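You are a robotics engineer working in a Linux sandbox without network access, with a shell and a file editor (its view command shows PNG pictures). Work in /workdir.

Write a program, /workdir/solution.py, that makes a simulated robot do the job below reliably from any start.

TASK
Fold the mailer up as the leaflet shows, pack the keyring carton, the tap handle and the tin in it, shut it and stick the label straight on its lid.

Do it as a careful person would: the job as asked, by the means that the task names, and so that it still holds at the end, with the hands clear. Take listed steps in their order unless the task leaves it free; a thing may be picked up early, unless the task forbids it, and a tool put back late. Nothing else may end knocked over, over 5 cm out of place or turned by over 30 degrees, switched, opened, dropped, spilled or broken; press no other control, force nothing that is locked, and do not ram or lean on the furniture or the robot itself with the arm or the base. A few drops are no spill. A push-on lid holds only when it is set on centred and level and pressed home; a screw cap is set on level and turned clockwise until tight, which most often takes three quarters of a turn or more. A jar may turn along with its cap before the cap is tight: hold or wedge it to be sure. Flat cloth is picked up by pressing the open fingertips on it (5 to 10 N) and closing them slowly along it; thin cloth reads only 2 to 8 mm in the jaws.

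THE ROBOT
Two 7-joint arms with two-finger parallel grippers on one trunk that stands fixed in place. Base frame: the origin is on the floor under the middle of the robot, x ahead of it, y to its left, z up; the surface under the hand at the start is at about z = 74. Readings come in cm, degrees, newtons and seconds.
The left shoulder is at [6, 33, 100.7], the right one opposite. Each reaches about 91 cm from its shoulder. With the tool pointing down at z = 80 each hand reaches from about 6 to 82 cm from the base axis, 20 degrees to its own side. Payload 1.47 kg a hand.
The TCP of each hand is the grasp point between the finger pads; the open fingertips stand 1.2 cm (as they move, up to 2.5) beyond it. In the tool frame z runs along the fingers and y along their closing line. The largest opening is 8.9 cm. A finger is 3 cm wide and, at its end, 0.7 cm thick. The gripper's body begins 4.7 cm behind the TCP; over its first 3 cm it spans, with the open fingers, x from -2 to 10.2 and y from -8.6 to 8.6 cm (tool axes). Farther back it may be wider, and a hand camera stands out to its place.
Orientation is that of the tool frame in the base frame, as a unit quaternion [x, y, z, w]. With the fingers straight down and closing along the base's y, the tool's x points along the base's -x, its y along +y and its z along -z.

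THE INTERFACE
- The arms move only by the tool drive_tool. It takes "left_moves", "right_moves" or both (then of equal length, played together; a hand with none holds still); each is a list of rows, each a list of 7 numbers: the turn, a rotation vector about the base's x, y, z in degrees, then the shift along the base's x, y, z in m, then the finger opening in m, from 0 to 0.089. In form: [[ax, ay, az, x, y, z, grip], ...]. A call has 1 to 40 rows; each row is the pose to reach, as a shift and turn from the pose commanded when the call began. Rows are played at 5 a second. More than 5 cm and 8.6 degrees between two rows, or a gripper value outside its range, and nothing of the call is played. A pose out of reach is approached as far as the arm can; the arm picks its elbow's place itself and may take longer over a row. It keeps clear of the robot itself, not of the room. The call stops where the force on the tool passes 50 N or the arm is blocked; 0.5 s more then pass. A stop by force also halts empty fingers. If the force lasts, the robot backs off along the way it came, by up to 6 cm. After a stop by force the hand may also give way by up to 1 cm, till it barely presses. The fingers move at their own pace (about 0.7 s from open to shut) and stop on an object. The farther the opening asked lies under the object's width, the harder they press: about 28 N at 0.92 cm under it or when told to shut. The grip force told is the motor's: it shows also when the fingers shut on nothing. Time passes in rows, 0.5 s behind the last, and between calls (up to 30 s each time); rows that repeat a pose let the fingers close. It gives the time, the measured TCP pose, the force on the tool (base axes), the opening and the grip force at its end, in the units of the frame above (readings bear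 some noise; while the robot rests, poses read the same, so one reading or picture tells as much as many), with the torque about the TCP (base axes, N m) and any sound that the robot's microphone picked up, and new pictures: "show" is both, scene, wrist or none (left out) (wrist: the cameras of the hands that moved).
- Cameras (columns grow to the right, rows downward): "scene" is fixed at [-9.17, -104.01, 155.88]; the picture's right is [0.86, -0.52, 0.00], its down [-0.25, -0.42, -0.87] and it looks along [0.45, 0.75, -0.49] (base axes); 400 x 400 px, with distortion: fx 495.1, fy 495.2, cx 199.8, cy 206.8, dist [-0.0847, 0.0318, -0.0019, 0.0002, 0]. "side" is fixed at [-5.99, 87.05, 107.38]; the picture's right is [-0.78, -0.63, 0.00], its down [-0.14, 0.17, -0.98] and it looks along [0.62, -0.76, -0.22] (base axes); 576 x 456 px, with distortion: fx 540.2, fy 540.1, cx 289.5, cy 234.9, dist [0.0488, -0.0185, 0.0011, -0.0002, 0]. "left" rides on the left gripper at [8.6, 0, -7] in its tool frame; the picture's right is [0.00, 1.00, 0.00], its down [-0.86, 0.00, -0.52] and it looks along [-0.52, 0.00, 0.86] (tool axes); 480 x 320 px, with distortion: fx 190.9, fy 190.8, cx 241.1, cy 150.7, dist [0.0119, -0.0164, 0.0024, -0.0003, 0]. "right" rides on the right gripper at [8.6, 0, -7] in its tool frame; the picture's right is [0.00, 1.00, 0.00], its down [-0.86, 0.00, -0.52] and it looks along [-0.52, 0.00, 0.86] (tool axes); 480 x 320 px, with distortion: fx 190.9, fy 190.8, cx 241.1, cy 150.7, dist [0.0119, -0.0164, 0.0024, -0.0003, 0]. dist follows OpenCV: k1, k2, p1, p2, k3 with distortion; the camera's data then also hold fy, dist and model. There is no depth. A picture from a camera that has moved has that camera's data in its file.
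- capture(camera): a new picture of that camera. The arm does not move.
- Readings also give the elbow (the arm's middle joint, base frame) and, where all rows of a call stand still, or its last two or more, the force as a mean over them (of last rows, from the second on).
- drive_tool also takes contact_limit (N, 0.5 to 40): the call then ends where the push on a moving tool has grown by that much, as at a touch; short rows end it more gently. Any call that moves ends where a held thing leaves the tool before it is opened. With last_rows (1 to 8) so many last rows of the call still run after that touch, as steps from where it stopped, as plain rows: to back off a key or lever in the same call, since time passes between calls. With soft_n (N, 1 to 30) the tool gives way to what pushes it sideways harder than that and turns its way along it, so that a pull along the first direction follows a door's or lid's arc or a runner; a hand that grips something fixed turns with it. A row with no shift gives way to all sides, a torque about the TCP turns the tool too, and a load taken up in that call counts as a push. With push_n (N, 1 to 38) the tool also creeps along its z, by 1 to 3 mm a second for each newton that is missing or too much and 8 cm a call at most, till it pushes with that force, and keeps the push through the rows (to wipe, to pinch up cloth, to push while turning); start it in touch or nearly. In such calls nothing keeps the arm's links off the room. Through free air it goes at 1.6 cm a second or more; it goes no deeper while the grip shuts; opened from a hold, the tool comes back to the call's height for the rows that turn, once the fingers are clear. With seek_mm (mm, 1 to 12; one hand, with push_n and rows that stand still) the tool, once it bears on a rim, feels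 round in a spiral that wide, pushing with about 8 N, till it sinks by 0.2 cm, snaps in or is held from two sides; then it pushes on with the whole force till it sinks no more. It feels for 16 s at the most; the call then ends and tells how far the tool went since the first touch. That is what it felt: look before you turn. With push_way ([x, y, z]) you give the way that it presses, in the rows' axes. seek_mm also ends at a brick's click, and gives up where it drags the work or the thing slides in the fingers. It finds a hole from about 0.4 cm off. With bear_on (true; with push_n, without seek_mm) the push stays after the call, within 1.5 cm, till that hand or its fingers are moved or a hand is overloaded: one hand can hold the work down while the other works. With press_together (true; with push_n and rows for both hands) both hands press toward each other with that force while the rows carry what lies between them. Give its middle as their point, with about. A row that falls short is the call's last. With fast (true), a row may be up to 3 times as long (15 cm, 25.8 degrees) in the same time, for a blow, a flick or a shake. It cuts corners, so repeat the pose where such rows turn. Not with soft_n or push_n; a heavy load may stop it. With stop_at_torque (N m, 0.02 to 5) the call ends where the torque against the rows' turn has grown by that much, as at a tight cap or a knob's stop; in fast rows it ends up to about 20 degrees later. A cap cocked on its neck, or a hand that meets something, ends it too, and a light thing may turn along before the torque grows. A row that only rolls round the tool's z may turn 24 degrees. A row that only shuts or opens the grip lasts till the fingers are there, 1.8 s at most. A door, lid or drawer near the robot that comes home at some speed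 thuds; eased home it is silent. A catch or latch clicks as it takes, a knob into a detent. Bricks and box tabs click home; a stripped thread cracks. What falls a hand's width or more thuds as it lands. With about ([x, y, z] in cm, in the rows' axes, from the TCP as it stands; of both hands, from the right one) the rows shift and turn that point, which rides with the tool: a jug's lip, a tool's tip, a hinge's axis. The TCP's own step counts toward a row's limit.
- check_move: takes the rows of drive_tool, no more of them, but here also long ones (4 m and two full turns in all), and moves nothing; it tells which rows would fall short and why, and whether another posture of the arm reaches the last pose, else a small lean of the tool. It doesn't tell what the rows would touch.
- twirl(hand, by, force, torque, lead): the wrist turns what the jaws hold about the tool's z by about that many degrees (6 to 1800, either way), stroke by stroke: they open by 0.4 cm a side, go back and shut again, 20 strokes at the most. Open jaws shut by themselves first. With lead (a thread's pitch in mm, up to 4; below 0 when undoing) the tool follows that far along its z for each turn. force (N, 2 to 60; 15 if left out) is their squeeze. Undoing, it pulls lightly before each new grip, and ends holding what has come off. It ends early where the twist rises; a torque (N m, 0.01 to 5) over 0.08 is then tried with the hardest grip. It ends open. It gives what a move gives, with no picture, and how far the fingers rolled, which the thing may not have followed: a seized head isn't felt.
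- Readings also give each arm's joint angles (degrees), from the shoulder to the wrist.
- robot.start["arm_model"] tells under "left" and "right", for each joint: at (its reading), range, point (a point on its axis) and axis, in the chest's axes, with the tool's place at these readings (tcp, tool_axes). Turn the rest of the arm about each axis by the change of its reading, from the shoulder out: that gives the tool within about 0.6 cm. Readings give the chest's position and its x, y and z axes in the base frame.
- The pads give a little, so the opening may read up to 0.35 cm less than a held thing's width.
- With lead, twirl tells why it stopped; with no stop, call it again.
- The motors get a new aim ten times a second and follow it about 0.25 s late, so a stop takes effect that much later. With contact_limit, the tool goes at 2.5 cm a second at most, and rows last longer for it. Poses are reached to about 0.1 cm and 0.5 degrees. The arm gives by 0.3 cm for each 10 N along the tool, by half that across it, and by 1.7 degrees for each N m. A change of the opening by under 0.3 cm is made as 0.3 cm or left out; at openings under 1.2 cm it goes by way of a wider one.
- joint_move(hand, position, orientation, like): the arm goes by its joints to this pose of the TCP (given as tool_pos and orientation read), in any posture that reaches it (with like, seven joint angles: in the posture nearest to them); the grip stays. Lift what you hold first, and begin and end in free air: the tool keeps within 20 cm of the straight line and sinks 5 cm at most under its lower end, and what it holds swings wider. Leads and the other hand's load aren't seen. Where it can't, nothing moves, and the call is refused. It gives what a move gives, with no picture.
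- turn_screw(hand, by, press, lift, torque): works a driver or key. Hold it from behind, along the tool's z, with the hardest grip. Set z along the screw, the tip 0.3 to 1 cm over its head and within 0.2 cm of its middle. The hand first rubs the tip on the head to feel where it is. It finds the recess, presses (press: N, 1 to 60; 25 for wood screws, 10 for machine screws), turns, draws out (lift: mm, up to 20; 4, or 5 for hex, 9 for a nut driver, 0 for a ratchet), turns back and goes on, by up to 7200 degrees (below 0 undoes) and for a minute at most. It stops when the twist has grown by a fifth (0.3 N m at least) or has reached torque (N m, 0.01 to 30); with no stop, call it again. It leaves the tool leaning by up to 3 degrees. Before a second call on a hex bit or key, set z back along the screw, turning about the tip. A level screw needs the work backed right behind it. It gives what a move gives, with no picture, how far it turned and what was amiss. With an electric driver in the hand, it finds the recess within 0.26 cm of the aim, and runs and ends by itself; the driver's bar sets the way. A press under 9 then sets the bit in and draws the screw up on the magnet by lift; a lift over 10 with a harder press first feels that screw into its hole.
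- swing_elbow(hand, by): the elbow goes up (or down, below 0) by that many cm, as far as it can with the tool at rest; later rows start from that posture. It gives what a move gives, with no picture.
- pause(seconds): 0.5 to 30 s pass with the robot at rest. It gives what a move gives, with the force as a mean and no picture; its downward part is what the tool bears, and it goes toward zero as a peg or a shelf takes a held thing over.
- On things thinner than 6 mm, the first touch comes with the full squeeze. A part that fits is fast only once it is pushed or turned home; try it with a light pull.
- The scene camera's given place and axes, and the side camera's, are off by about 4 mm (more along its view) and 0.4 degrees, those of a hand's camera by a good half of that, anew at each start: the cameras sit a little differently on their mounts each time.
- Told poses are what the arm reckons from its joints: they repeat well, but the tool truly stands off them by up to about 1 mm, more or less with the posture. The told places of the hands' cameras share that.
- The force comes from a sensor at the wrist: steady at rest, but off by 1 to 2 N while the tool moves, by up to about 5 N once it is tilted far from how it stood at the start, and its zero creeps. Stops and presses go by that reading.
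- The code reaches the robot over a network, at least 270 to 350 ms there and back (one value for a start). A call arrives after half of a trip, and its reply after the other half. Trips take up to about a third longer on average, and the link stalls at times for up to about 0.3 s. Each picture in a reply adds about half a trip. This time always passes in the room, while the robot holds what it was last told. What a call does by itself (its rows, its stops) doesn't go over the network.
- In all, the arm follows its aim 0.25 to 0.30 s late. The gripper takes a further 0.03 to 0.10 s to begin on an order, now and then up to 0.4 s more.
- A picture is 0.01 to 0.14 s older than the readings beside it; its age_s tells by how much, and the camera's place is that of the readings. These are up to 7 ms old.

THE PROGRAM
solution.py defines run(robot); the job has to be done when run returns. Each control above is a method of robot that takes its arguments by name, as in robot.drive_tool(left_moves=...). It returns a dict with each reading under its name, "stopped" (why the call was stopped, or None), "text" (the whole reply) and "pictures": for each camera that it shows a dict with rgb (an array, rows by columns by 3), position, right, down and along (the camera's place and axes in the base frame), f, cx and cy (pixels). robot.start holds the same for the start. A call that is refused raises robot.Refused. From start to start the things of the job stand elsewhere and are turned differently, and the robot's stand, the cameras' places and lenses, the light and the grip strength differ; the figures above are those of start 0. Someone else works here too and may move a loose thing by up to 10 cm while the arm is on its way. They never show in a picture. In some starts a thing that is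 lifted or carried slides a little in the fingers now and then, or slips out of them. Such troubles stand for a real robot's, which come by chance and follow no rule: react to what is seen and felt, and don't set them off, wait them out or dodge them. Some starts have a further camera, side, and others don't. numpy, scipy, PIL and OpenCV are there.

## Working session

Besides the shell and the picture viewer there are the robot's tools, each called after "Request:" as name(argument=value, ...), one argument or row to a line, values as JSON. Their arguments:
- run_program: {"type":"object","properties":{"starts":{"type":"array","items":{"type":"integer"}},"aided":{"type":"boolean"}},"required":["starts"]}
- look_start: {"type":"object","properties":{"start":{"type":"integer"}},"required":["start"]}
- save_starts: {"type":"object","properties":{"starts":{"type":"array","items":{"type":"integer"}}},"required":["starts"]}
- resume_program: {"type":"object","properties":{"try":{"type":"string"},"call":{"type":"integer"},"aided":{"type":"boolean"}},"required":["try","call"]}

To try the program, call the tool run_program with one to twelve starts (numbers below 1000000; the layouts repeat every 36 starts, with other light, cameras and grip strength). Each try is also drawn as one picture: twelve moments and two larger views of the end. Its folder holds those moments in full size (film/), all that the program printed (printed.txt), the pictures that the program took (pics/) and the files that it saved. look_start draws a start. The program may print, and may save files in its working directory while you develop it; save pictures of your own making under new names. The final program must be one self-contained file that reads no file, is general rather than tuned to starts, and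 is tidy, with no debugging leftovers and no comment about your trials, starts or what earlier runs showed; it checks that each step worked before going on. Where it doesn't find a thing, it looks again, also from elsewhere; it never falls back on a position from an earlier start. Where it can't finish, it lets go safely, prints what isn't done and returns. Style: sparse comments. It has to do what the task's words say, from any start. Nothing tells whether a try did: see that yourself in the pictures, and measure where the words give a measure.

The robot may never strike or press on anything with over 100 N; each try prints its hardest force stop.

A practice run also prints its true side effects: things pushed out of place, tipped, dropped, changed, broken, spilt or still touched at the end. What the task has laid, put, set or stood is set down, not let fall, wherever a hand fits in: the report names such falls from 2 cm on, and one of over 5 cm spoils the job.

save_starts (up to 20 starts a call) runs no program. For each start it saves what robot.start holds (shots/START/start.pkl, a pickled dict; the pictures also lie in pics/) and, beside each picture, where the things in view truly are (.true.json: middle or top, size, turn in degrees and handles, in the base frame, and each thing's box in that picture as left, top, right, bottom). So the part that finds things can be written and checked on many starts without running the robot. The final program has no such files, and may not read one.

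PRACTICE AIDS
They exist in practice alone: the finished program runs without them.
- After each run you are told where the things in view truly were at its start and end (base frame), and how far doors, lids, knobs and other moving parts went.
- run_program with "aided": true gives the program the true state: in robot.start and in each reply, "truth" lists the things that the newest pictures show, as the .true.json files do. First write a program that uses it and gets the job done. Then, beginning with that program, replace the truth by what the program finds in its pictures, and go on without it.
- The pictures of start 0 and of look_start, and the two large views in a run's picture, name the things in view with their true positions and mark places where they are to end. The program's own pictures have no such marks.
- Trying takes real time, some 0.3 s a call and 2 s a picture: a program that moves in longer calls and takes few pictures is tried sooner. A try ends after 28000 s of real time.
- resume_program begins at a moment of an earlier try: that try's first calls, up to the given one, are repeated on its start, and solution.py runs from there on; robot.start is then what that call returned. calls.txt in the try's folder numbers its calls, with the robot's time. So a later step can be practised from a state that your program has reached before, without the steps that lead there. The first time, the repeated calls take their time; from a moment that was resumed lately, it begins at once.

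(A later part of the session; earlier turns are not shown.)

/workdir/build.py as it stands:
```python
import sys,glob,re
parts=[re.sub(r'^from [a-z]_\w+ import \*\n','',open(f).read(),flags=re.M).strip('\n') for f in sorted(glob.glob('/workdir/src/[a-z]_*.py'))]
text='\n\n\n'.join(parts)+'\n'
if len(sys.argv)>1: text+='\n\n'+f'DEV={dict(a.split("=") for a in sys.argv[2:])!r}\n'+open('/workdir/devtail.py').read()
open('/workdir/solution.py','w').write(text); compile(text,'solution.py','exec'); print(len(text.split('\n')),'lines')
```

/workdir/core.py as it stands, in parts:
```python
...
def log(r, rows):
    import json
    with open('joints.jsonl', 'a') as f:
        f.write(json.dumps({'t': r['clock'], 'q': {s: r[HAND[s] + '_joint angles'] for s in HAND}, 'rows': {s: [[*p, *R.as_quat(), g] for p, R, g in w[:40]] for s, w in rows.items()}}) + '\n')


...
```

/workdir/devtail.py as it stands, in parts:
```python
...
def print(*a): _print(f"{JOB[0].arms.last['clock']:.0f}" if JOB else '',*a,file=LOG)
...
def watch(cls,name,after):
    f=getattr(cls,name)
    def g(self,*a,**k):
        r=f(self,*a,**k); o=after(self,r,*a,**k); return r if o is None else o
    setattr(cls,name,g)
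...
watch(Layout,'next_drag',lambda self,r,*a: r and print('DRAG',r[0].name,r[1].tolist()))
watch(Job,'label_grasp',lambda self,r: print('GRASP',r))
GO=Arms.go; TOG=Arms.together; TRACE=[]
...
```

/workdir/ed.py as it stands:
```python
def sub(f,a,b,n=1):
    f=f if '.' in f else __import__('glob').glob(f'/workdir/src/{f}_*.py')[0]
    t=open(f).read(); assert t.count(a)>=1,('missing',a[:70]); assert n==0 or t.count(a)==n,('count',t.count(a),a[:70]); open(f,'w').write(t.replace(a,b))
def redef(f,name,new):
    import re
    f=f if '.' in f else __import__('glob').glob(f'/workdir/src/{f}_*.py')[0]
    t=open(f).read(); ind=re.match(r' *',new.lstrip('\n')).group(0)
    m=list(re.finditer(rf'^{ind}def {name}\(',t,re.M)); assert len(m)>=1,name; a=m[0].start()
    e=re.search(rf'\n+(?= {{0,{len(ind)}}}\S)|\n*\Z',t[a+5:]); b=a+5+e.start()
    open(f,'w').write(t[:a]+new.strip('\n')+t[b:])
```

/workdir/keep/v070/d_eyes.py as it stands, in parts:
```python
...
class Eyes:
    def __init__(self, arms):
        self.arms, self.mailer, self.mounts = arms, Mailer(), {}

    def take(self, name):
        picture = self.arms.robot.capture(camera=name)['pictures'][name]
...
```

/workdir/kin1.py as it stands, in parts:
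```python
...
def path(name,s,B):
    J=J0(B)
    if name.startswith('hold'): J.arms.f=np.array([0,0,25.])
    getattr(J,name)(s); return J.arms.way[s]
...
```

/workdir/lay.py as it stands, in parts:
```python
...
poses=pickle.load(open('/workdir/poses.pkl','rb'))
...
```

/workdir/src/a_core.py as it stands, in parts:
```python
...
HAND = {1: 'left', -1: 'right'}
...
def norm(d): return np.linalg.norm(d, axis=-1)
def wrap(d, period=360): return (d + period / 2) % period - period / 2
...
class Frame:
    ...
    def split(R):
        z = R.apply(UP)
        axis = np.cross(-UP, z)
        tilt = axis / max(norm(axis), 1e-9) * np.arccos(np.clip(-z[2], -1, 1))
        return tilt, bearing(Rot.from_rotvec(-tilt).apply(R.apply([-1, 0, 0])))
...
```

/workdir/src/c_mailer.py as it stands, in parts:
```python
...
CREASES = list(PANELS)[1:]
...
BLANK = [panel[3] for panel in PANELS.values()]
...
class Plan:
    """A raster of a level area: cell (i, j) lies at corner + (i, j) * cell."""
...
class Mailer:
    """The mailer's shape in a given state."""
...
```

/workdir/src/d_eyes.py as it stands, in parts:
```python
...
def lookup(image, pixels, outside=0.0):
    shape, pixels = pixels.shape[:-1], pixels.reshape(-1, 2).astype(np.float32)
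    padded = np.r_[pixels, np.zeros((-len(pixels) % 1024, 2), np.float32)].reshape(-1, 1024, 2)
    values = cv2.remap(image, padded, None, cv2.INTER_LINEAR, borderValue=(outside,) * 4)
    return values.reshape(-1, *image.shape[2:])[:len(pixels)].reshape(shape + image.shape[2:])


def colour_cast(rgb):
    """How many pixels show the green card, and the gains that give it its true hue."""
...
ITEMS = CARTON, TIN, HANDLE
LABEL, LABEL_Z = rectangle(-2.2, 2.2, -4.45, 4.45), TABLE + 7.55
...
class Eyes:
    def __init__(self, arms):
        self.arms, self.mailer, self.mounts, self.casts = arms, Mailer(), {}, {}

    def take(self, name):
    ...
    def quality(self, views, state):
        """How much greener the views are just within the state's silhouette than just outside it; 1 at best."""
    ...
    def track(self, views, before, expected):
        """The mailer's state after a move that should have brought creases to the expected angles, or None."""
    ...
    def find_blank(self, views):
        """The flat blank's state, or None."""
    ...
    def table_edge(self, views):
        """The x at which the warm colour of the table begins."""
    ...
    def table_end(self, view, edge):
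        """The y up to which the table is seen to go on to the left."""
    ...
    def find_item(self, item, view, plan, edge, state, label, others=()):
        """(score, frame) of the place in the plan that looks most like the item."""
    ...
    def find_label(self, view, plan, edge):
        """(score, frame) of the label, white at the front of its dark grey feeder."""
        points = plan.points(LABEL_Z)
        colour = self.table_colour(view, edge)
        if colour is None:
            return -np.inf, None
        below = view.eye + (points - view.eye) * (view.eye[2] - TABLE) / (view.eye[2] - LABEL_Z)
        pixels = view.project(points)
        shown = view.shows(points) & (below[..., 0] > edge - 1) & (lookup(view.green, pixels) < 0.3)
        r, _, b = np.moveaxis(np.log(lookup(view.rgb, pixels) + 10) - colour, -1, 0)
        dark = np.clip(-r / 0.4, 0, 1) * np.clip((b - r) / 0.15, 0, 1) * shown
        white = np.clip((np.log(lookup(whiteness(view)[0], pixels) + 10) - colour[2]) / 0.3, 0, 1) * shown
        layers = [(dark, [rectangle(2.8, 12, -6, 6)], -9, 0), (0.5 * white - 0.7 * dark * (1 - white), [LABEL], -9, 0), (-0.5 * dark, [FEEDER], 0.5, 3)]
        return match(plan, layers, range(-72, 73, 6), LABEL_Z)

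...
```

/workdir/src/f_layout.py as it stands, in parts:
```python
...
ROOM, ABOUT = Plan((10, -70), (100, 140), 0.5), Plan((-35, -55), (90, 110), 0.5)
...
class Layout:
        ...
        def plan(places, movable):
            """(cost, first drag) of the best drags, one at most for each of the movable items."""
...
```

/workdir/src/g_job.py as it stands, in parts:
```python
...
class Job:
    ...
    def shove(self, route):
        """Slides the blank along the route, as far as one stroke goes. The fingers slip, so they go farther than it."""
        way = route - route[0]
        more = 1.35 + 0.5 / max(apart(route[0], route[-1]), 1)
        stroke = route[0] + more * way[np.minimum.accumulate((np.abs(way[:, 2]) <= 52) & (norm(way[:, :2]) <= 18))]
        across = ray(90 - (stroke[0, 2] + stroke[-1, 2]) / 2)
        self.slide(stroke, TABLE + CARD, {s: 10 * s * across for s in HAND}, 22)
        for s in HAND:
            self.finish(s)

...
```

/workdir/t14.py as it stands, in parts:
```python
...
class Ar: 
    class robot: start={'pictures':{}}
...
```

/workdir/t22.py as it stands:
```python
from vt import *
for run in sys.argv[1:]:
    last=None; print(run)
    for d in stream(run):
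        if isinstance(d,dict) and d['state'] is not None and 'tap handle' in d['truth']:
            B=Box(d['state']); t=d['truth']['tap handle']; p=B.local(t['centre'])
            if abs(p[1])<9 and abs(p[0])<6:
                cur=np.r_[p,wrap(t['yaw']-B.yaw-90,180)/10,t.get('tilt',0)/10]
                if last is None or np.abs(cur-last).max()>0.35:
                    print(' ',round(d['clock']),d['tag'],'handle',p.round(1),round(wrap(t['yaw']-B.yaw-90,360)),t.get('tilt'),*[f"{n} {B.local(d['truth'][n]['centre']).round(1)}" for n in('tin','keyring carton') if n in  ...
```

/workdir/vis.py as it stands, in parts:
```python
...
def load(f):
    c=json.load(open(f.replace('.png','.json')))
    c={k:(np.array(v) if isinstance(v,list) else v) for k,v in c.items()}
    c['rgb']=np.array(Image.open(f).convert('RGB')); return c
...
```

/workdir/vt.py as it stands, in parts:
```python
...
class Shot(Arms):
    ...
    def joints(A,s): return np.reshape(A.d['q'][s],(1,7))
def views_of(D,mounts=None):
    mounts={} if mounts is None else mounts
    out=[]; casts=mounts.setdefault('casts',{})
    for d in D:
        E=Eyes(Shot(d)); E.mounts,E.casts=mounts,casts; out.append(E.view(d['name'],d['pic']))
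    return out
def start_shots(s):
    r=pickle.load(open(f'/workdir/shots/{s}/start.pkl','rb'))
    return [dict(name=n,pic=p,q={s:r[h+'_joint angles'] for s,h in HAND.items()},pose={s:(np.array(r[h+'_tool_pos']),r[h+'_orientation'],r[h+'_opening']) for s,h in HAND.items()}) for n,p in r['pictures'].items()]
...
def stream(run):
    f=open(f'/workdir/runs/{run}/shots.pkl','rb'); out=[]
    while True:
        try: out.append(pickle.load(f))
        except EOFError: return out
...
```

```bash
cd /workdir && cat > t26.py <<'EOF'
"""survey bench with degraded pictures: t26.py level [seed]"""
from vt import *
from f_layout import ROOM, BLANK
import os,zlib
def spoil(D,level,seed):
    rng=np.random.default_rng(seed); P={}; out=[]
    for d in D:
        n=d['name']
        if n not in P: P[n]=(np.exp(level*rng.uniform(-.13,.13,3)*[1,.4,1])*np.exp(level*rng.uniform(-.35,.25)),level*rng.uniform(0,1.0),level*rng.uniform(0,5))
        g,b,z=P[n]; im=d['pic']['rgb'].astype(np.float32)
        if level:
            if b>0.2: im=cv2.GaussianBlur(im,(0,0),b)
            im=np.clip(im*g+rng.normal(0,z,im.shape),0,255)
        out.append({**d,'pic':{**d['pic'],'rgb':im.astype(np.uint8)}})
    return out,P
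EDGE={}
for r in os.listdir('runs'):
    if r[:3] in ('065','068','069','070'):
        l=[l for l in open(f'runs/{r}/log.txt') if 'GOAL' in l]
        if l: EDGE[int(r.split('start')[1])%36]=float(l[0].split('edge')[1])
def one(a):
    run,level,seed=a; cv2.setNumThreads(1)
    D=[d for d in stream(run) if isinstance(d,dict)][:5]; T={}
    for d in D: T.update(d['truth'])
    D,P=spoil(D,level,zlib.crc32(run.encode())+seed); m={}; V=views_of(D,m); E=Eyes(None); E.mounts=m; views=V[:4]; bad=[]
    st=E.find_blank([V[4]]+views); edge=E.table_edge(views); e0=EDGE[int(run.split('start')[1])%36]
    if abs(edge-e0)>1: bad.append(f'edge {edge} {e0}')
    if st is None: return run,['NO BLANK',P]
    t=T.get('mailer')
    if t and (norm(st[:2]-t['centre'][:2])>0.6 or abs(wrap(st[2]-t['yaw']-90))>1.5): bad.append(f'blank {st[:3]}')
    sc,L=max((E.find_label(v,Plan((edge,-60),(42,70),0.4),edge) for v in views[1::2]),key=lambda f:f[0]); t=T.get('label')
    err=norm(L.o[:2]-t['centre'][:2]) if t else 0
    if sc<0.9 or err>1.5: bad.append(f'label {sc:.2f} err {err:.1f}')
    for item in ITEMS:
        sc,F=max((E.find_item(item,v,Plan((edge,-65),(55,130),0.4),edge,st,L) for v in views[::2]),key=lambda f:f[0]); t=T.get(item.name)
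        err=norm(F.o[:2]-t['centre'][:2]) if t else 0
        if err>2 or sc<0.5: bad.append(f'{item.name} {sc:.2f} err {err:.1f}')
    return run,bad,E.table_end(views[0],edge)
if __name__=='__main__':
    from multiprocessing import Pool
    runs={r.split('start')[1]:r for r in sorted(os.listdir('runs')) if r[:3] in ('065','068','069','070')}
    R=Pool(2).map(one,[(r,float(sys.argv[1]),int((sys.argv+[0])[2])) for r in runs.values()])
    if sys.argv[1]=='0': pickle.dump({r[0]:r[2] for r in R},open('/tmp/ends.pkl','wb'))
    ends=pickle.load(open('/tmp/ends.pkl','rb'))
    for r in R:
        if len(r)>2 and abs(r[2]-ends[r[0]])>2: r[1].append(f'end {r[2]} {ends[r[0]]}')
        if r[1]: print(r[0],*r[1],sep=' | ')
    print(len(R),'runs')
EOF
time python3 t26.py 0; python3 t26.py 1
```

```text
065_start11 | tin 0.39 err 0.7
068_start2 | tin 0.48 err 0.8
069_start31 | label 0.85 err 2.3
069_start7 | label 0.85 err 15.3
070_start211 | label 0.81 err 1.1
43 runs
065_start11 | tin 0.39 err 1.0
068_start2 | tin 0.48 err 0.8
069_start31 | label 0.73 err 2.2
069_start7 | label 0.86 err 14.9
070_start211 | label 0.81 err 1.1
43 runs
real	1m24.687s
user	2m26.755s
sys	0m5.823s
```

```bash
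cd /workdir && python3 t26.py 2 5 | cut -c1-260; cat > t27.py <<'EOF'
"""tracker + close item + label bench with degraded pictures: t27.py level runs..."""
from t26 import *
import devnames
def jobs(run):
    f=open(f'/workdir/runs/{run}/jobs.pkl','rb'); return pickle.load(f)
def one(a):
    run,level=a; cv2.setNumThreads(1); S=stream(run); idx=[k for k,d in enumerate(S) if isinstance(d,dict)]
    D,P=spoil([S[k] for k in idx],level,zlib.crc32(run.encode()))
    for k,d in zip(idx,D): S[k]=d
    m=jobs(run)['mounts']; views_of(D[:5],m); E=Eyes(None); E.mounts=m; out=[]; cur=[]; n=0; qs=[]
    for d in S:
        if isinstance(d,dict): cur.append(d); continue
        _,before,exp,true,known,used=d; V=views_of([x for x in cur if x['name']!='scene' and x['tag'].endswith('look')][-2:],m); t=cur[-1]['clock']; cur=[]; n+=1
        st=E.track(V,before,exp)
        if st is None: out.append(f'{t:.0f} LOST'); continue
        qs.append(E.quality(V,st))
        e=np.abs(st-true); e0=np.abs(used-true); lim=np.r_[.5,.5,2,np.full(len(CREASES),9)]
        bad=[k for k in np.flatnonzero((e>lim)&(e>e0+lim/2))]
        if bad: out.append(f'{t:.0f} '+' '.join(f'{devnames.N[k]}{st[k]:.0f}/{true[k]:.0f}'+('' if k<3 or CREASES[k-3] in known else '?') for k in bad))
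    return run,n,round(min(qs),2),out,{k:np.round(np.r_[v[0],v[1],v[2]],1).tolist() for k,v in P.items() if k!='scene'}
if __name__=='__main__':
    from multiprocessing import Pool
    for r in Pool(2).imap(one,[(r,float(sys.argv[1])) for r in sys.argv[2:]]): print(*r[:4],r[4] if r[3] else '',flush=True)
EOF
cat > devnames.py <<'EOF'
import sys; sys.path.insert(0,'/workdir/src')
from c_mailer import *
N=['x','y','yaw']+[c if isinstance(c,str) else 'LR'[c[1]<0]+c[0] for c in CREASES]
EOF
(python3 t27.py 0 070_start{180,181,183,189,197,204,209,210,211,215} 069_start33 > /tmp/t27_0.txt 2>&1; python3 t27.py 1 070_start{180,181,183,189,197,204,209,210,211,215} 069_start33 > /tmp/t27_1.txt 2>&1) & sleep 420; cat /tmp/t27_0.txt /tmp/t27_1.txt | cut -c1-400
```

```text
070_start180 30 0.76 [] 
070_start181 29 0.79 [] 
070_start183 31 0.76 [] 
070_start189 29 0.8 [] 
070_start197 29 0.76 [] 
070_start204 29 0.61 [] 
070_start209 30 0.76 [] 
070_start210 29 0.75 [] 
070_start211 30 0.7 [] 
070_start215 31 0.76 [] 
069_start33 29 0.76 [] 
070_start180 30 0.76 [] 
070_start181 29 0.78 [] 
070_start183 31 0.75 [] 
070_start189 29 0.78 [] 
070_start197 29 0.74 ['700 front111/91', '1164 flap75/44'] {'left': [1.2, 1.2, 1.1, 0.4, 4.9], 'right': [0.8, 0.8, 0.8, 0.8, 3.6]}
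070_start204 29 0.61 [] 
070_start209 30 0.76 [] 
070_start210 29 0.77 [] 
070_start211 30 0.7 ['986 flap75/48', '998 flap59/48'] {'left': [0.8, 0.9, 0.9, 0.4, 4.7], 'right': [0.8, 0.9, 1.0, 0.7, 3.2]}
070_start215 31 0.76 [] 
069_start33 29 0.76 [] multiprocessing.pool.RemoteTraceback: 
"""
Traceback (most recent call last):
  File "/workdir/t26.py", line 35, in one
    sc,F=max((E.find_item(item,v,Plan((edge,-65),(55,130),0.4),edge,st,L) for v in views[::2]),key=lambda f:f[0]); t=T.get(item.name)
         ~~~^^^^^^^^^^^^^^^^^^^^^^^^^^^^^^^^^^^^^^^^^^^^^^^^^^^^^^^^^^^^^^^^^^^^^^^^^^^^^^^^^^^^^^^^^^^^^^^^^^^^^
  File "/workdir/t26.py", line 35, in <genexpr>
    sc,F=max((E.find_item(item,v,Plan((edge,-65),(55,130),0.4),edge,st,L) for v in views[::2]),key=lambda f:f[0]); t=T.get(item.name)
              ~~~~~~~~~~~^^^^^^^^^^^^^^^^^^^^^^^^^^^^^^^^^^^^^^^^^^^^^^^^
  File "/workdir/src/d_eyes.py", line 342, in find_item
    off, shown = self.unlike_table(view, points, edge, plan.cell)
                 ~~~~~~~~~~~~~~~~~^^^^^^^^^^^^^^^^^^^^^^^^^^^^^^^
  File "/workdir/src/d_eyes.py", line 328, in unlike_table
    colour = self.table_colour(view, edge)
  File "/workdir/src/d_eyes.py", line 320, in table_colour
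    colours = np.log(lookup(view.rgb, pixels[lookup(view.green, pixels) < 0.1]) + 10)
                     ~~~~~~^^^^^^^^^^^^^^^^^^^^^^^^^^^^^^^^^^^^^^^^^^^^^^^^^^^^
  File "/workdir/src/d_eyes.py", line 35, in lookup
    values = cv2.remap(image, padded, None, cv2.INTER_LINEAR, borderValue=(outside,) * 4)
cv2.error: OpenCV(4.12.0) /io/opencv/modules/imgproc/src/imgwarp.cpp:1703: error: (-215:Assertion failed) !_map1.empty() in function 'remap'

"""

The above exception was the direct cause of the following exception:

Traceback (most recent call last):
  File "/workdir/t26.py", line 42, in <module>
    R=Pool(2).map(one,[(r,float(sys.argv[1]),int((sys.argv+[0])[2])) for r in runs.values()])
cv2.error: OpenCV(4.12.0) /io/opencv/modules/imgproc/src/imgwarp.cpp:1703: error: (-215:Assertion failed) !_map1.empty() in function 'remap'
```

```bash
cd /workdir && python3 - <<'EOF'
from ed import *
sub('d',"np.zeros((-len(pixels) % 1024, 2), np.float32)","np.zeros((1024 - len(pixels) % 1024, 2), np.float32)")
sub('d',"""        self.arms, self.mailer, self.mounts, self.casts = arms, Mailer(), {}, {}
""","""        self.arms, self.mailer, self.mounts = arms, Mailer(), {}
        self.casts = {name: colour_cast(picture['rgb']) for name, picture in arms.robot.start['pictures'].items()}
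""")
sub('vt.py',"E=Eyes(Shot(d))","E=mkeyes(Shot(d))")
sub('vt.py',"def views_of(","""def mkeyes(A=None):
    E=Eyes.__new__(Eyes); E.arms,E.mailer,E.mounts,E.casts=A,M,{},{}; return E
def views_of(""")
sub('vt.py',"    for d in D:\n        E=mkeyes","    for d in D: casts[d['name']]=max(colour_cast(d['pic']['rgb']),casts.get(d['name'],(0,1)),key=lambda c:c[0])\n    for d in D:\n        E=mkeyes")
for f in ('t26.py','t27.py'): sub(f,"Eyes(None)","mkeyes()")
EOF
grep -n "Eyes(" *.py | head; python3 t26.py 2 5 | cut -c1-260
cat > t25b.py <<'EOF'
from vt import *
import os
G=[]
for s in sorted(map(int,os.listdir('shots'))):
    for d in start_shots(s):
        if d['name'] not in ('left','right'): continue
        im=d['pic']['rgb'].astype(np.float32); t=im[...,0]-im[...,1]; hp=t-cv2.GaussianBlur(t,(0,0),2); g=im[...,1]
        gx=np.abs(np.diff(cv2.GaussianBlur(g,(0,0),.5),axis=1)); 
        G.append((1.48*np.median(np.abs(hp))/1.41,np.median(g),np.percentile(gx,99.8)))
print(np.percentile(G,[0,5,50,95,100],axis=0).T)
EOF
python3 t25b.py
```

```text
solution.py:1388:        self.eyes = Eyes(self.arms)
t14.py:4:E_=Eyes(Ar)
065_start11 | NO BLANK | {'left': (array([0.68, 0.75, 0.57]), 0.7181594754255933, 1.4044100339390186), 'right': (array([0.43, 0.58, 0.45]), 1.761814422392924, 1.2438750447632818), 'scene': (array([0.75, 0.64, 0.72]), 1.6724587315913724, 3.7717905256415385)}
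068_start13 | NO BLANK | {'left': (array([0.44, 0.5 , 0.65]), 1.1621342467134954, 0.35333822016645033), 'right': (array([0.56, 0.48, 0.42]), 0.7975656361802916, 1.7030243728820316), 'scene': (array([0.98, 0.74, 0.99]), 0.9594935255758945, 9.828216164265168)}
065_start15 | keyring carton 0.00 err 96.9 | tin 0.00 err 102.0 | tap handle 0.00 err 98.4 | end 35.5 68.0
068_start18 | NO BLANK | {'left': (array([1.89, 1.68, 1.32]), 1.0960586441264906, 4.53897581239869), 'right': (array([0.96, 0.83, 1.03]), 0.4157707646027611, 2.279843068953753), 'scene': (array([1.85, 1.66, 1.25]), 1.6185767118488286, 5.067747854574708)}
065_start19 | NO BLANK | {'left': (array([0.62, 0.6 , 0.69]), 1.9714801214013948, 9.56333101285307), 'right': (array([0.79, 0.97, 0.72]), 0.07010807440559108, 5.666047005143814), 'scene': (array([0.85, 0.92, 0.8 ]), 0.402371548052189, 9.74619061409313)}
068_start2 | tin 0.47 err 0.6
065_start4 | NO BLANK | {'left': (array([0.77, 0.78, 0.93]), 1.3815085088400132, 1.7189492363408532), 'right': (array([0.79, 1.05, 0.81]), 1.0065400317519393, 1.9073851906550277), 'scene': (array([1.08, 0.94, 0.95]), 1.688402196224039, 5.590620229174554)}
065_start5 | NO BLANK | {'left': (array([0.77, 0.86, 0.95]), 0.005740624030023289, 5.87379674250804), 'right': (array([1.02, 1.31, 1.1 ]), 0.036262368939032896, 8.24086334317104), 'scene': (array([1.37, 1.07, 0.93]), 1.8767597613754374, 2.1709157177674223)}
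065_start6 | NO BLANK | {'left': (array([1.86, 1.61, 1.43]), 1.7748310894466683, 5.4647363493654115), 'right': (array([0.63, 0.66, 0.51]), 1.831584240430858, 8.058724226522996), 'scene': (array([1.35, 1.03, 1.36]), 0.15865486495278014, 1.4714375879383812)}
065_start8 | NO BLANK | {'left': (array([1.19, 1.03, 1.31]), 0.04220202282689067, 8.671218892982587), 'right': (array([0.9 , 1.07, 0.86]), 0.817880854782765, 8.898772507994885), 'scene': (array([0.86, 0.69, 0.79]), 0.5141999782624858, 5.423537022774735)}
068_start16 | NO BLANK | {'left': (array([0.88, 0.75, 0.58]), 0.40746788947105395, 3.8637622874833975), 'right': (array([1.24, 1.1 , 1.3 ]), 1.8233236131785204, 8.36267579934432), 'scene': (array([0.62, 0.58, 0.61]), 1.0075527049844832, 7.9198393686904724)}
068_start17 | NO BLANK | {'left': (array([0.59, 0.76, 0.59]), 0.8680162330698589, 1.4886214684878107), 'right': (array([0.7 , 0.73, 0.75]), 0.3634358529760928, 5.388936991234186), 'scene': (array([1.73, 1.38, 1.7 ]), 0.27090555122882964, 7.26381295786105)}
068_start21 | NO BLANK | {'left': (array([0.82, 0.79, 1.05]), 0.830485726388098, 9.797943300435428), 'right': (array([1.67, 1.42, 1.88]), 0.4455133366687489, 9.422492560759588), 'scene': (array([0.53, 0.57, 0.62]), 1.492549681662905, 7.797462244524774)}
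068_start23 | NO BLANK | {'left': (array([0.96, 1.23, 1.16]), 1.217488527615855, 2.6926941893561684), 'right': (array([0.53, 0.67, 0.56]), 1.493142829976573, 0.31316230759043995), 'scene': (array([1.02, 0.94, 1.06]), 0.779820193198695, 4.4420115964528595)}
068_start25 | NO BLANK | {'left': (array([0.87, 0.72, 0.83]), 0.38181573293691295, 2.674567886519168), 'right': (array([1.42, 1.14, 1.29]), 0.06783760776772696, 3.608615362280194), 'scene': (array([1.  , 1.19, 0.98]), 1.302697691989303, 5.113687317625959)}
069_start14 | NO BLANK | {'left': (array([0.72, 0.74, 0.58]), 0.8316147821482818, 4.667370297762123), 'right': (array([0.79, 0.64, 0.63]), 1.4664623448493679, 2.6409424939788275), 'scene': (array([0.62, 0.49, 0.64]), 0.6307459538208628, 3.381342086072323)}
069_start27 | NO BLANK | {'left': (array([0.91, 0.7 , 0.9 ]), 0.441340623614469, 1.9047141461364714), 'right': (array([0.56, 0.66, 0.64]), 0.7134202864319519, 1.6380995598231607), 'scene': (array([1.28, 0.98, 1.37]), 1.719328717147356, 0.13935839847893705)}
069_start29 | NO BLANK | {'left': (array([0.9 , 1.07, 0.94]), 0.33501081021887646, 9.740883209431178), 'right': (array([0.56, 0.74, 0.56]), 0.8596806727131392, 4.851627053909052), 'scene': (array([1.62, 1.47, 1.72]), 0.3037880464813423, 9.091027882173346)}
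069_start31 | NO BLANK | {'left': (array([1.05, 1.06, 1.24]), 1.334149901839328, 5.370070309065467), 'right': (array([0.96, 0.89, 0.74]), 0.1987910787075513, 6.2173590993306185), 'scene': (array([1.21, 1.27, 1.62]), 0.939045708527301, 5.4005697784206985)}
069_start7 | label 0.87 err 15.3 | tap handle 0.44 err 0.1
070_start180 | keyring carton 0.00 err 91.2 | tin 0.00 err 92.6 | tap handle 0.00 err 100.8 | end 37.5 62.5
070_start181 | keyring carton 0.57 err 2.1 | tin 0.38 err 39.7 | end 77.0 62.5
070_start183 | keyring carton 0.46 err 24.6 | tap handle 0.49 err 0.5 | end 75.5 73.0
070_start189 | NO BLANK | {'left': (array([0.77, 0.55, 0.64]), 0.1885772632644045, 6.5191765675625915), 'right': (array([0.65, 0.73, 0.96]), 1.8765758336086233, 5.851745600725097), 'scene': (array([0.68, 0.66, 0.66]), 0.9153728998922315, 6.822781007661457)}
070_start194 | NO BLANK | {'left': (array([0.76, 0.81, 1.01]), 0.05717541928227554, 5.1097106882201775), 'right': (array([0.61, 0.55, 0.67]), 0.18692635605180263, 4.229062098814046), 'scene': (array([0.58, 0.52, 0.54]), 0.8702205791537039, 7.925409450034653)}
070_start197 | NO BLANK | {'left': (array([1.07, 1.19, 1.22]), 1.388867227260967, 5.845442958613085), 'right': (array([0.61, 0.7 , 0.88]), 1.0119959098816589, 2.786634577731546), 'scene': (array([0.42, 0.5 , 0.65]), 1.5734846095900552, 7.2063860786095315)}
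070_start204 | keyring carton 0.00 err 92.8 | tin 0.00 err 88.8 | tap handle 0.00 err 101.1 | end 38.0 58.0
070_start210 | label 0.82 err 0.2
070_start211 | label 0.83 err 1.2
43 runs
[[  0.48   0.5    0.75   1.2    1.24]
 [ 94.   108.65 144.5  177.   209.  ]
 [ 26.6   33.5   47.33  64.73  77.58]]
```

```bash
cd /workdir && python3 - <<'EOF'
from ed import *
sub('d',"            return -np.inf, None\n        below","            return -np.inf, Frame(plan.corner, 0, LABEL_Z)\n        below")
sub('t26.py',"{'c':(g/g[1],0,0),","{'w':(np.exp(rng.uniform(-.2,.2)*np.array([1,0,-1])+rng.uniform(-.05,.05,3)),0,0),'c':(g/g[1],0,0),")
EOF
for k in w; do echo == $k; K=$k python3 t26.py 1.7 5 | cut -c1-200; done;  K=c python3 t26.py 1.3 7 | cut -c1-200
```

```text
== w
065_start11 | tin 0.39 err 0.7
065_start12 | label 0.89 err 1.6
068_start13 | label 0.83 err 0.7
068_start2 | tin 0.48 err 0.8
065_start6 | end 76.0 63.5
069_start31 | label 0.87 err 2.3
069_start7 | label 0.85 err 14.9
070_start211 | label 0.81 err 1.1
43 runs
065_start11 | tin 0.39 err 0.7
065_start15 | keyring carton 0.00 err 96.8 | tin 0.00 err 102.0 | tap handle 0.00 err 98.3 | end 35.0 68.0
068_start2 | tin 0.54 err 21.4
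069_start26 | keyring carton 0.00 err 113.4 | tin 0.00 err 106.9 | tap handle 0.00 err 104.8 | end 44.5 73.0
069_start31 | label 0.83 err 2.6
069_start7 | label 0.86 err 15.3
070_start211 | label 0.82 err 1.2
43 runs
```

```bash
cd /workdir && python3 t22.py 070_start{180,181,183,189,197,204,209,210,211,215} | cut -c1-260; for r in 180 181 183 189 197 204 209 210 211 215; do echo "== $r"; grep -E "Trouble|Drawing|SHORT|refused|LOST" runs/070_start$r/log.txt | cut -c1-130; done
```

```text
070_start180
  796 _look look handle [-0.6  0.3  4.7] 3 0 tin [-0.2  0.   2.9] keyring carton [ 0.6 -0.1  1.1]
  1041 _look look handle [-0.1  0.3  4.7] 1 0 tin [0.2 0.1 2.9] keyring carton [ 1.  -0.2  1.1]
  1041 put_label _look handle [-0.7  0.3  4.7] 4 0 tin [-0.4  0.1  2.9] keyring carton [ 0.4 -0.2  1.1]
070_start181
  784 _look look handle [-0.5 -0.2  4.7] 177 0 tin [-0.3  0.   2.9] keyring carton [0.6 0.2 1.1]
070_start183
  797 _look look handle [-0.5 -0.1  4.7] 179 0 tin [-0.5  0.   2.9] keyring carton [ 0.4 -0.1  1.1]
  963 _look look handle [-0.9 -0.1  4.7] -180 0 tin [-0.9 -0.1  2.9] keyring carton [0.  0.  1.1]
  963 close_lid _look handle [-0.2 -0.1  4.7] 178 0 tin [-0.2 -0.1  2.9] keyring carton [ 0.7 -0.   1.1]
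  975 _look look handle [-1.1 -0.1  4.7] -178 0 tin [-1.2 -0.   2.9] keyring carton [-0.2  0.   1.1]
  975 shut _look handle [-0.3 -0.2  4.7] 178 0 tin [-0.4 -0.1  2.9] keyring carton [ 0.6 -0.1  1.1]
  1012 _look look handle [ 0.2 -0.2  4.7] 178 0 tin [ 0.1 -0.1  2.9] keyring carton [ 1.  -0.2  1.1]
  1012 close_lid _look handle [-0.2 -0.2  4.7] 177 0 tin [-0.2 -0.1  2.9] keyring carton [ 0.7 -0.2  1.1]
070_start189
  902 _look look handle [-0.7  0.2  4.7] 4 0 tin [-0.3 -0.2  2.9] keyring carton [ 0.5 -0.1  1.1]
070_start197
  1039 _look look handle [-0.8  0.3  4.7] 176 0 tin [-0.6  0.1  2.9] keyring carton [0.2 0.  1.1]
  1104 _look look handle [-0.9 -0.2  4.7] 176 0 tin [-0.7 -0.4  2.9] keyring carton [ 0.1 -0.4  1.1]
  1177 shut _look handle [-0.7  0.2  4.7] 176 0 tin [-0.6  0.   2.9] keyring carton [ 0.2 -0.   1.1]
070_start204
  706 _look look handle [-0.6  0.2  4.7] 1 0 tin [-0.2 -0.2  2.9] keyring carton [ 0.9 -0.2  1.1]
  774 _look look handle [-0.8 -0.2  4.7] 1 0 tin [-0.4 -0.5  2.9] keyring carton [ 0.7 -0.5  1.1]
  887 _look look handle [-0.6  0.2  4.7] 3 0 tin [-0.2 -0.1  2.9] keyring carton [0.9 0.  1.1]
  904 _look look handle [-0.9  0.1  4.7] 2 0 tin [-0.6 -0.2  2.9] keyring carton [ 0.5 -0.1  1.1]
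070_start209
  820 _look look handle [-0.6  0.   4.7] 178 0 tin [-0.5  0.   2.9] keyring carton [0.4 0.2 1.1]
  1068 _look look handle [ 0.7 -0.3  4.7] 165 0 tin [ 0.7 -0.3  2.9] keyring carton [ 1.6 -0.3  1.1]
  1068 put_label _look handle [-0.6 -0.1  4.7] 177 0 tin [-0.6  0.   2.9] keyring carton [0.3 0.2 1.1]
070_start210
  762 _look look handle [-0.6  0.2  4.7] 177 0 tin [-0.2 -0.   2.9] keyring carton [ 0.8 -0.1  1.1]
070_start211
  867 _look look handle [-0.6  0.1  4.7] 178 0 tin [-0.4 -0.   2.9] keyring carton [ 0.7 -0.1  1.1]
070_start215
  849 _look look handle [-0.6  0.1  4.7] 178 0 tin [-0.3 -0.1  2.9] keyring carton [ 0.6 -0.1  1.1]
  1086 _look look handle [ 0.9 -0.   4.7] 171 0 tin [ 1.2 -0.3  2.9] keyring carton [ 2.1 -0.4  1.1]
  1086 put_label _look handle [-0.7  0.2  4.7] 178 0 tin [-0.3 -0.   2.9] keyring carton [ 0.6 -0.   1.1]
  1134 _look look handle [ 0.1 -0.   4.7] 170 0 tin [ 0.5 -0.3  2.9] keyring carton [ 1.3 -0.4  1.1]
  1134 put_label _look handle [-0.7  0.2  4.7] 179 0 tin [-0.3 -0.   2.9] keyring carton [ 0.6 -0.   1.1]
== 180
89 Trouble: there was nothing to press on
153 Trouble: stopped in row 12 (right hand): the force on the tool passed its limit at 50 N (the readings are from after the stop)
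== 181
64 Trouble: there was nothing to press on
137 Trouble: stopped in row 18 (right hand): the force on the tool passed its limit at 50 N (the readings are from after the stop)
== 183
87 Trouble: there was nothing to press on
716   SHORT left hand out of reach, approached as far as the arm can: row 3 (row 3: joint 6 at its end (1 is at the shoulder); sho
== 189
== 197
278 Trouble: stopped in row 25 (left hand): the force on the tool passed its limit at 50 N (the readings are from after the stop);
== 204
== 209
138 Trouble: stopped in row 27 (right hand): the force on the tool passed its limit at 50 N (the readings are from after the stop)
== 210
30 Trouble: there was nothing to press on
== 211
57 Trouble: there was nothing to press on
155 Trouble: stopped in row 23 (right hand): the force on the tool passed its limit at 50 N (the readings are from after the stop)
774 Trouble: stopped in row 11 (left hand): the held thing left the tool; the commanded pose is now the measured one
== 215
150 Trouble: stopped in row 18 (right hand): the force on the tool passed its limit at 50 N (the readings are from after the stop)
194 Trouble: stopped in row 16 (right hand): the force on the tool passed its limit at 50 N (the readings are from after the stop)
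```

```bash
cd /workdir && cat t23.py; grep -h -B3 -A4 "STOP.*50 N" runs/070_start{180,197,215}/log.txt | cut -c1-170
```

```text
from vt import *
import re
ch={s:Chain(s,ST0['arm_model'][HAND[s]],ST0['chest position']) for s in HAND}
pl=Plan((-14,-25),(44,50),0.08); im=np.zeros((*pl.shape,3),np.uint8); own=pl.paint(BLANK); im[own>0]=(40,110,60)
for o in BLANK: cv2.polylines(im,[np.round((np.array(o)[:,::-1]-pl.corner[::-1])/pl.cell).astype(np.int32)],True,(0,0,0),1)
for f in sorted(glob.glob('runs/06[89]_start*/log.txt')):
    L=open(f).read().split('\n')
    for k,l in enumerate(L):
        m=re.search(r'STOP.*row (\d+) \((\w+) hand\).*N .*(\[.*\])$',l)
        if m and 'slide' in L[k-1] and int(l.split()[0])<500:
            s=1 if m.group(2)=='left' else -1; p,M_,*_=ch[s].place(np.array([eval(m.group(3))],float)); tip=p[0]+M_[0]@[-1.5,0,2.45]
            b=eval(re.search(r'BLANK (\[.*?\])',next(x for x in L[k:] if 'BLANK' in x)).group(1)); q=Frame(b[:2],b[2]).local(tip)
            print(f[5:16],l.split()[0],m.group(2),m.group(1),q.round(1),'x',tip[0].round(),'z',M_[0][:,2].round(2))
            cv2.circle(im,tuple(np.round((q[1::-1]-pl.corner[::-1])/pl.cell).astype(int).tolist()),4,(255,80,80) if s>0 else (255,255,0),-1)
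Image.fromarray(im[::-1,::-1]).save('/tmp/m.png')
123   fit_item tap handle @53.9,43.4,121 off -0.1,-0.1,0 0.93
146   slide L 0,0,0 -7,2,20 -7,2,22
150   slide R 0,0,0 -6,-5,20 -7,-5,22
150   STOP stopped in row 12 (right hand):  at 50 N  [-0.0, -0.0, 2.0] [0.0, -0.0, -0.0] [44, 20, -7, 137, 18, 4, -15]
153 Trouble: stopped in row 12 (right hand): the force on the tool passed its limit at 50 N (the readings are from after the stop); the commanded pose is now the measured
154   slide L 0,0,2/0,0,0
163 BLANK [43.9, 5.0, 350.2] err [-0.1, -0.0, 0.2]
185   slide L 0,0,0 -8,1,25 -7,1,22
--
243 BLANK [50.9, 24.2, 298.8] err [0.2, -0.2, 0.0]
268   slide L 0,0,0 -5,-4,22 -5,-4,21
272   slide R 0,0,0 2,-5,13 5,-10,23
272   STOP stopped in row 25 (left hand):  at 50 N  [-2.0, -1.0, 5.0] [-0.0, -0.0, 1.0] [-86, 28, 75, 152, -86, 21, 62]
278 Trouble: stopped in row 25 (left hand): the force on the tool passed its limit at 50 N (the readings are from after the stop); the commanded pose is now the measured 
280   slide L -1,-1,4/0,-0,1
289 BLANK [46.4, 24.3, 342.6] err [0.2, -0.2, -0.4]
314   slide L 0,0,0 -8,-1,27 -8,-1,25
--
128   joint_move right 
142   slide L 0,0,0 -4,3,14 -5,5,20
146   slide R 0,0,0 -5,-5,18 -7,-6,22
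146   STOP stopped in row 18 (right hand):  at 50 N  [-0.0, 1.0, 1.0] [0.0, 1.0, 0.0] [138, -50, -117, 122, -86, 36, 55]
150 Trouble: stopped in row 18 (right hand): the force on the tool passed its limit at 50 N (the readings are from after the stop); the commanded pose is now the measured
152   slide L -1,0,1/-0,0,0
160 BLANK [54.2, -5.5, 355.2] err [0.1, -0.1, 0.2]
171   joint_move right 
174   swing right -2 
186   slide L 0,0,0 -5,4,17 -6,5,22
190   slide R 0,0,0 -3,-4,14 -6,-6,23
190   STOP stopped in row 16 (right hand):  at 50 N  [-2.0, 1.0, 5.0] [0.0, 0.0, 0.0] [134, -87, -96, 122, -109, 68, 50]
194 Trouble: stopped in row 16 (right hand): the force on the tool passed its limit at 50 N (the readings are from after the stop); the commanded pose is now the measured
196   slide L -2,0,5/-0,-0,0
204 BLANK [52.5, 0.8, -0.2] err [0.1, -0.0, -0.2]
226   slide L 0,0,0 -5,4,17 -7,5,22
```

```bash
cd /workdir && python3 - <<'EOF'
from ed import *
sub('g',"{s: 10 * s * across for s in HAND}, 22)","{s: 10 * s * across for s in HAND}, 15)")
sub('devtail.py',"watch(Job,'label_grasp'","""SL=Job.slide
def _sl(self,poses,z,spots,force):
    if len(spots)>1: print('STROKE',np.round(poses[-1]-poses[0],1).tolist(),'from',np.round(poses[0],1).tolist())
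    SL(self,poses,z,spots,force)
Job.slide=_sl
watch(Job,'label_grasp'""")
EOF
python3 build.py dev look=0 items=0 pics=1 && python3 fake2.py 14 | tail -3
```

```text
2034 lines
14 T937 jm17 cpu27 [45,-4,0]-1r10 S S S (15, 0) {'fold_wingR': (-26, 'j5'), 'finishR': (-5, 'j7'), 'change_postureR': (-5, 'j7')}
```

Request:
run_program(
  starts=[194,220,221,222,224,226,227,228,229,231,234,235],
  aided=true,
)

```text
start 194: the program ran to its end; ended at 1236 s after 568 calls; force stops 2, the hardest at 50 N; side effects: none; picture: runs/074_start194/film.png
truly, at the start (base frame, cm): mailer middle [60.3, -15.7, 74.1], turned 41.0 degrees; keyring carton middle [77.4, 22.9, 74.8], turned 8.0 degrees; mailer inside top [60.0, -15.4, 74.3], turned 41.0 degrees; tap handle middle [72.6, 10.0, 74.9], turned -169.0 degrees; tin middle [57.0, 21.7, 74.9], turned -34.0 degrees; label middle [56.0, -44.5, 81.6], turned -90.0 degrees; mailer tuck flap middle [44.1, 3.3, 74.1], turned to -0.0 degrees (shut 90.0, open 0.0); mailer right lid wing middle [57.4, 4.1, 74.1], turned to 0.0 degrees (shut 90.0, open 0.0); mailer left inner wall middle [45.0, -28.8, 74.1], turned to -0.0 degrees (shut 90.0, open 0.0); mailer left wall top middle [47.8, -26.4, 74.1], turned to -0.0 degrees (shut 90.0, open 0.0); mailer left back ear middle [46.3, -16.6, 74.1], turned to 0.0 degrees (shut 90.0, open 0.0); mailer lid middle [49.3, -2.8, 74.1], turned to -0.0 degrees (shut 90.0, open 0.0); mailer left outer wall middle [50.6, -24.0, 74.1], turned to -0.0 degrees (shut 90.0, open 0.0); mailer left lid wing middle [41.2, -9.8, 74.1], turned to 0.0 degrees (shut 90.0, open 0.0); mailer left front ear middle [57.2, -29.4, 74.1], turned to -0.0 degrees (shut 90.0, open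 0.0); mailer back wall middle [54.7, -9.2, 74.1], turned to -0.0 degrees (shut 90.0, open 0.0)
truly, at the end (base frame, cm): mailer middle [47.9, -4.6, 74.1], turned -93.0 degrees; keyring carton middle [48.6, -4.4, 75.1], turned -3.0 degrees; mailer inside top [48.3, -4.7, 74.3], turned -93.0 degrees; tap handle middle [47.5, -4.8, 78.7], turned -98.0 degrees; tin middle [47.9, -4.5, 76.9], turned -62.0 degrees; label middle [48.2, -6.3, 80.9], turned -93.0 degrees; mailer left wall top middle [48.3, 4.4, 80.9], turned to 92.8 degrees (shut 90.0, open 0.0); mailer right wall top middle [47.4, -13.7, 80.9], turned to 92.3 degrees (shut 90.0, open 0.0); mailer left front ear middle [45.4, 4.5, 77.4], turned to 89.5 degrees (shut 90.0, open 0.0); mailer right front ear middle [44.5, -13.5, 77.4], turned to 89.5 degrees (shut 90.0, open 0.0); mailer left outer wall middle [48.3, 4.7, 77.6], turned to 89.6 degrees (shut 90.0, open 0.0); mailer left lid wing middle [48.5, 3.5, 78.2], turned to 91.5 degrees (shut 90.0, open 0.0); mailer right outer wall middle [47.4, -14.0, 77.6], turned to 89.6 degrees (shut 90.0, open 0.0); mailer left inner wall middle [48.3, 4.0, 77.6], turned to 86.6 degrees (shut 90.0, open 0.0); mailer right lid wing middle [47.7, -12.7, 78.2], turned to 93.5 degrees (shut 90.0, open 0.0); mailer right inner wall middle [47.5, -13.3, 77.6], turned to 87.1 degrees (shut 90.0, open 0.0)
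truly, parts that move: mailer tuck flap turns from 90 (shut) to 0 (open) degrees: -0 at the start, -0 to 117.6 on the way, 88.1 at the end; mailer right lid wing turns from 90 (shut) to 0 (open) degrees: 0 at the start, 0 to 169.6 on the way, 93.5 at the end; mailer left inner wall turns from 90 (shut) to 0 (open) degrees: -0 at the start, -0.1 to 108.9 on the way, 86.6 at the end; mailer left wall top turns from 90 (shut) to 0 (open) degrees: -0 at the start, -0.9 to 99.2 on the way, 92.8 at the end; mailer left back ear turns from 90 (shut) to 0 (open) degrees: 0 at the start, -71.1 to 160.4 on the way, 89.5 at the end; mailer lid turns from 90 (shut) to 0 (open) degrees: -0 at the start, -3.6 to 91.5 on the way, 91.5 at the end; mailer left outer wall turns from 90 (shut) to 0 (open) degrees: -0 at the start, -0.8 to 90.4 on the way, 89.6 at the end; mailer left lid wing turns from 90 (shut) to 0 (open) degrees: 0 at the start, 0 to 166.1 on the way, 91.5 at the end
1235 The mailer is packed, shut and labelled.

start 220: the program ran to its end; ended at 995 s after 483 calls; force stops 0; side effects: none; picture: runs/074_start220/film.png
truly, at the start (base frame, cm): mailer middle [51.0, -1.1, 74.1], turned -79.0 degrees; keyring carton middle [61.1, 38.3, 74.8], turned 94.0 degrees; mailer inside top [51.4, -1.0, 74.3], turned -79.0 degrees; tap handle middle [48.4, 38.0, 74.9], turned -110.0 degrees; tin middle [35.4, 27.7, 74.9], turned 90.0 degrees; label middle [54.0, -37.0, 81.6], turned -78.0 degrees; mailer right front ear middle [44.8, -13.7, 74.1], turned to -0.0 degrees (shut 90.0, open 0.0); mailer front wall middle [42.6, -2.6, 74.1], turned to 0.0 degrees (shut 90.0, open 0.0); mailer right outer wall middle [53.4, -13.6, 74.1], turned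 to -0.0 degrees (shut 90.0, open 0.0); mailer right wall top middle [54.1, -17.3, 74.1], turned to -0.0 degrees (shut 90.0, open 0.0); mailer right inner wall middle [54.7, -20.8, 74.1], turned to -0.0 degrees (shut 90.0, open 0.0); mailer right back ear middle [61.3, -10.6, 74.1], turned to 0.0 degrees (shut 90.0, open 0.0); mailer back wall middle [59.4, 0.5, 74.1], turned to -0.0 degrees (shut 90.0, open 0.0); mailer left front ear middle [40.7, 8.5, 74.1], turned to -0.0 degrees (shut 90.0, open 0.0); mailer left inner wall middle [47.3, 18.7, 74.1], turned to -0.0 degrees (shut 90.0, open 0.0); mailer left outer wall middle [48.6, 11.5, 74.1], turned to -0.0 degrees (shut 90.0, open 0.0)
truly, at the end (base frame, cm): mailer middle [49.3, 10.4, 74.1], turned -87.0 degrees; keyring carton middle [50.0, 10.1, 75.1], turned 3.0 degrees; mailer inside top [49.7, 10.4, 74.3], turned -87.0 degrees; tap handle middle [48.8, 10.1, 78.7], turned -89.0 degrees; tin middle [49.1, 10.2, 76.9], turned 31.0 degrees; label middle [50.0, 8.3, 80.9], turned -88.0 degrees; mailer left wall top middle [48.8, 19.4, 80.9], turned to 93.6 degrees (shut 90.0, open 0.0); mailer right wall top middle [49.8, 1.4, 80.9], turned to 92.3 degrees (shut 90.0, open 0.0); mailer left front ear middle [45.9, 19.2, 77.4], turned to 89.5 degrees (shut 90.0, open 0.0); mailer right front ear middle [46.9, 1.3, 77.4], turned to 89.5 degrees (shut 90.0, open 0.0); mailer left outer wall middle [48.8, 19.8, 77.6], turned to 89.6 degrees (shut 90.0, open 0.0); mailer left lid wing middle [49.0, 18.5, 78.2], turned to 93.4 degrees (shut 90.0, open 0.0); mailer left inner wall middle [48.8, 19.0, 77.6], turned to 85.7 degrees (shut 90.0, open 0.0); mailer right outer wall middle [49.8, 1.1, 77.6], turned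 to 89.6 degrees (shut 90.0, open 0.0); mailer right lid wing middle [50.0, 2.3, 78.2], turned to 90.2 degrees (shut 90.0, open 0.0); mailer right inner wall middle [49.8, 1.8, 77.6], turned to 87.1 degrees (shut 90.0, open 0.0)
truly, parts that move: mailer right front ear turns from 90 (shut) to 0 (open) degrees: -0 at the start, -0 to 168.9 on the way, 89.5 at the end; mailer front wall turns from 90 (shut) to 0 (open) degrees: 0 at the start, 0 to 132.3 on the way, 89.3 at the end; mailer right outer wall turns from 90 (shut) to 0 (open) degrees: -0 at the start, -0.8 to 90.4 on the way, 89.6 at the end; mailer right wall top turns from 90 (shut) to 0 (open) degrees: -0 at the start, -1 to 99.2 on the way, 92.3 at the end; mailer right inner wall turns from 90 (shut) to 0 (open) degrees: -0 at the start, -0 to 108.8 on the way, 87.1 at the end; mailer right back ear turns from 90 (shut) to 0 (open) degrees: 0 at the start, -69.6 to 161 on the way, 89.5 at the end; mailer back wall turns from 90 (shut) to 0 (open) degrees: -0 at the start, -0 to 159.9 on the way, 91.1 at the end; mailer left front ear turns from 90 (shut) to 0 (open) degrees: -0 at the start, -0 to 169.8 on the way, 89.5 at the end
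994 The mailer is packed, shut and labelled.

start 221: the program ran to its end; ended at 1038 s after 517 calls; force stops 0; side effects: none; picture: runs/074_start221/film.png
truly, at the start (base frame, cm): mailer middle [53.9, 9.0, 74.1], turned -95.0 degrees; keyring carton middle [45.1, 40.4, 74.8], turned -98.0 degrees; mailer inside top [54.3, 9.0, 74.3], turned -95.0 degrees; tap handle middle [36.3, 26.4, 74.9], turned -68.0 degrees; tin middle [56.4, 41.8, 74.9], turned 4.0 degrees; label middle [60.4, -17.9, 81.6], turned -102.0 degrees; mailer right front ear middle [44.5, -1.5, 74.1], turned to -0.0 degrees (shut 90.0, open 0.0); mailer left inner wall middle [55.6, 29.1, 74.1], turned to -0.0 degrees (shut 90.0, open 0.0); mailer right wall top middle [52.5, -7.4, 74.1], turned to -0.0 degrees (shut 90.0, open 0.0); mailer left wall top middle [55.3, 25.5, 74.1], turned to -0.0 degrees (shut 90.0, open 0.0); mailer right outer wall middle [52.8, -3.7, 74.1], turned to -0.0 degrees (shut 90.0, open 0.0); mailer right inner wall middle [52.1, -11.0, 74.1], turned to -0.0 degrees (shut 90.0, open 0.0); mailer front wall middle [45.4, 9.8, 74.1], turned to 0.0 degrees (shut 90.0, open 0.0); mailer left front ear middle [46.5, 21.0, 74.1], turned to -0.0 degrees (shut 90.0, open 0.0); mailer left outer wall middle [55.0, 21.7, 74.1], turned to -0.0 degrees (shut 90.0, open 0.0); leaflet middle [81.9, 43.0, 87.3], turned -81.0 degrees
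truly, at the end (base frame, cm): mailer middle [43.1, 1.9, 74.1], turned -84.0 degrees; keyring carton middle [43.7, 2.5, 75.1], turned -176.0 degrees; mailer inside top [43.5, 2.0, 74.3], turned -84.0 degrees; tap handle middle [40.5, -0.1, 77.5], turned -75.0 degrees; tin middle [43.1, 3.9, 76.9], turned 12.0 degrees; label middle [43.6, 0.1, 80.9], turned -84.0 degrees; mailer left wall top middle [42.2, 10.9, 80.9], turned to 92.1 degrees (shut 90.0, open 0.0); mailer right wall top middle [44.0, -7.0, 81.0], turned to 90.1 degrees (shut 90.0, open 0.0); mailer left front ear middle [39.3, 10.6, 77.4], turned to 89.4 degrees (shut 90.0, open 0.0); mailer left outer wall middle [42.1, 11.2, 77.6], turned to 89.6 degrees (shut 90.0, open 0.0); mailer left lid wing middle [42.5, 9.9, 78.2], turned to 93.9 degrees (shut 90.0, open 0.0); mailer left inner wall middle [42.2, 10.5, 77.6], turned to 87.3 degrees (shut 90.0, open 0.0); mailer right front ear middle [41.1, -7.3, 77.4], turned to 89.4 degrees (shut 90.0, open 0.0); mailer right outer wall middle [44.0, -7.4, 77.6], turned to 89.6 degrees (shut 90.0, open 0.0); mailer right lid wing middle [44.1, -6.2, 78.2], turned to 89.1 degrees (shut 90.0, open 0.0); mailer left back ear middle [45.0, 11.2, 77.4], turned to 89.5 degrees (shut 90.0, open 0.0)
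truly, parts that move: mailer right front ear turns from 90 (shut) to 0 (open) degrees: -0 at the start, -0 to 170.3 on the way, 89.4 at the end; mailer left inner wall turns from 90 (shut) to 0 (open) degrees: -0 at the start, -0 to 109.5 on the way, 87.3 at the end; mailer right wall top turns from 90 (shut) to 0 (open) degrees: -0 at the start, -0.8 to 99.1 on the way, 90.1 at the end; mailer left wall top turns from 90 (shut) to 0 (open) degrees: -0 at the start, -1 to 99.3 on the way, 92.1 at the end; mailer right outer wall turns from 90 (shut) to 0 (open) degrees: -0 at the start, -0.3 to 90.4 on the way, 89.6 at the end; mailer right inner wall turns from 90 (shut) to 0 (open) degrees: -0 at the start, -0 to 109.7 on the way, 89.3 at the end; mailer front wall turns from 90 (shut) to 0 (open) degrees: 0 at the start, 0 to 131.8 on the way, 89.3 at the end; mailer left front ear turns from 90 (shut) to 0 (open) degrees: -0 at the start, -0 to 166.3 on the way, 89.4 at the end
1038 The mailer is packed, shut and labelled.

start 222: the program ran to its end; ended at 891 s after 424 calls; force stops 1, the hardest at 57 N; side effects: none; picture: runs/074_start222/film.png
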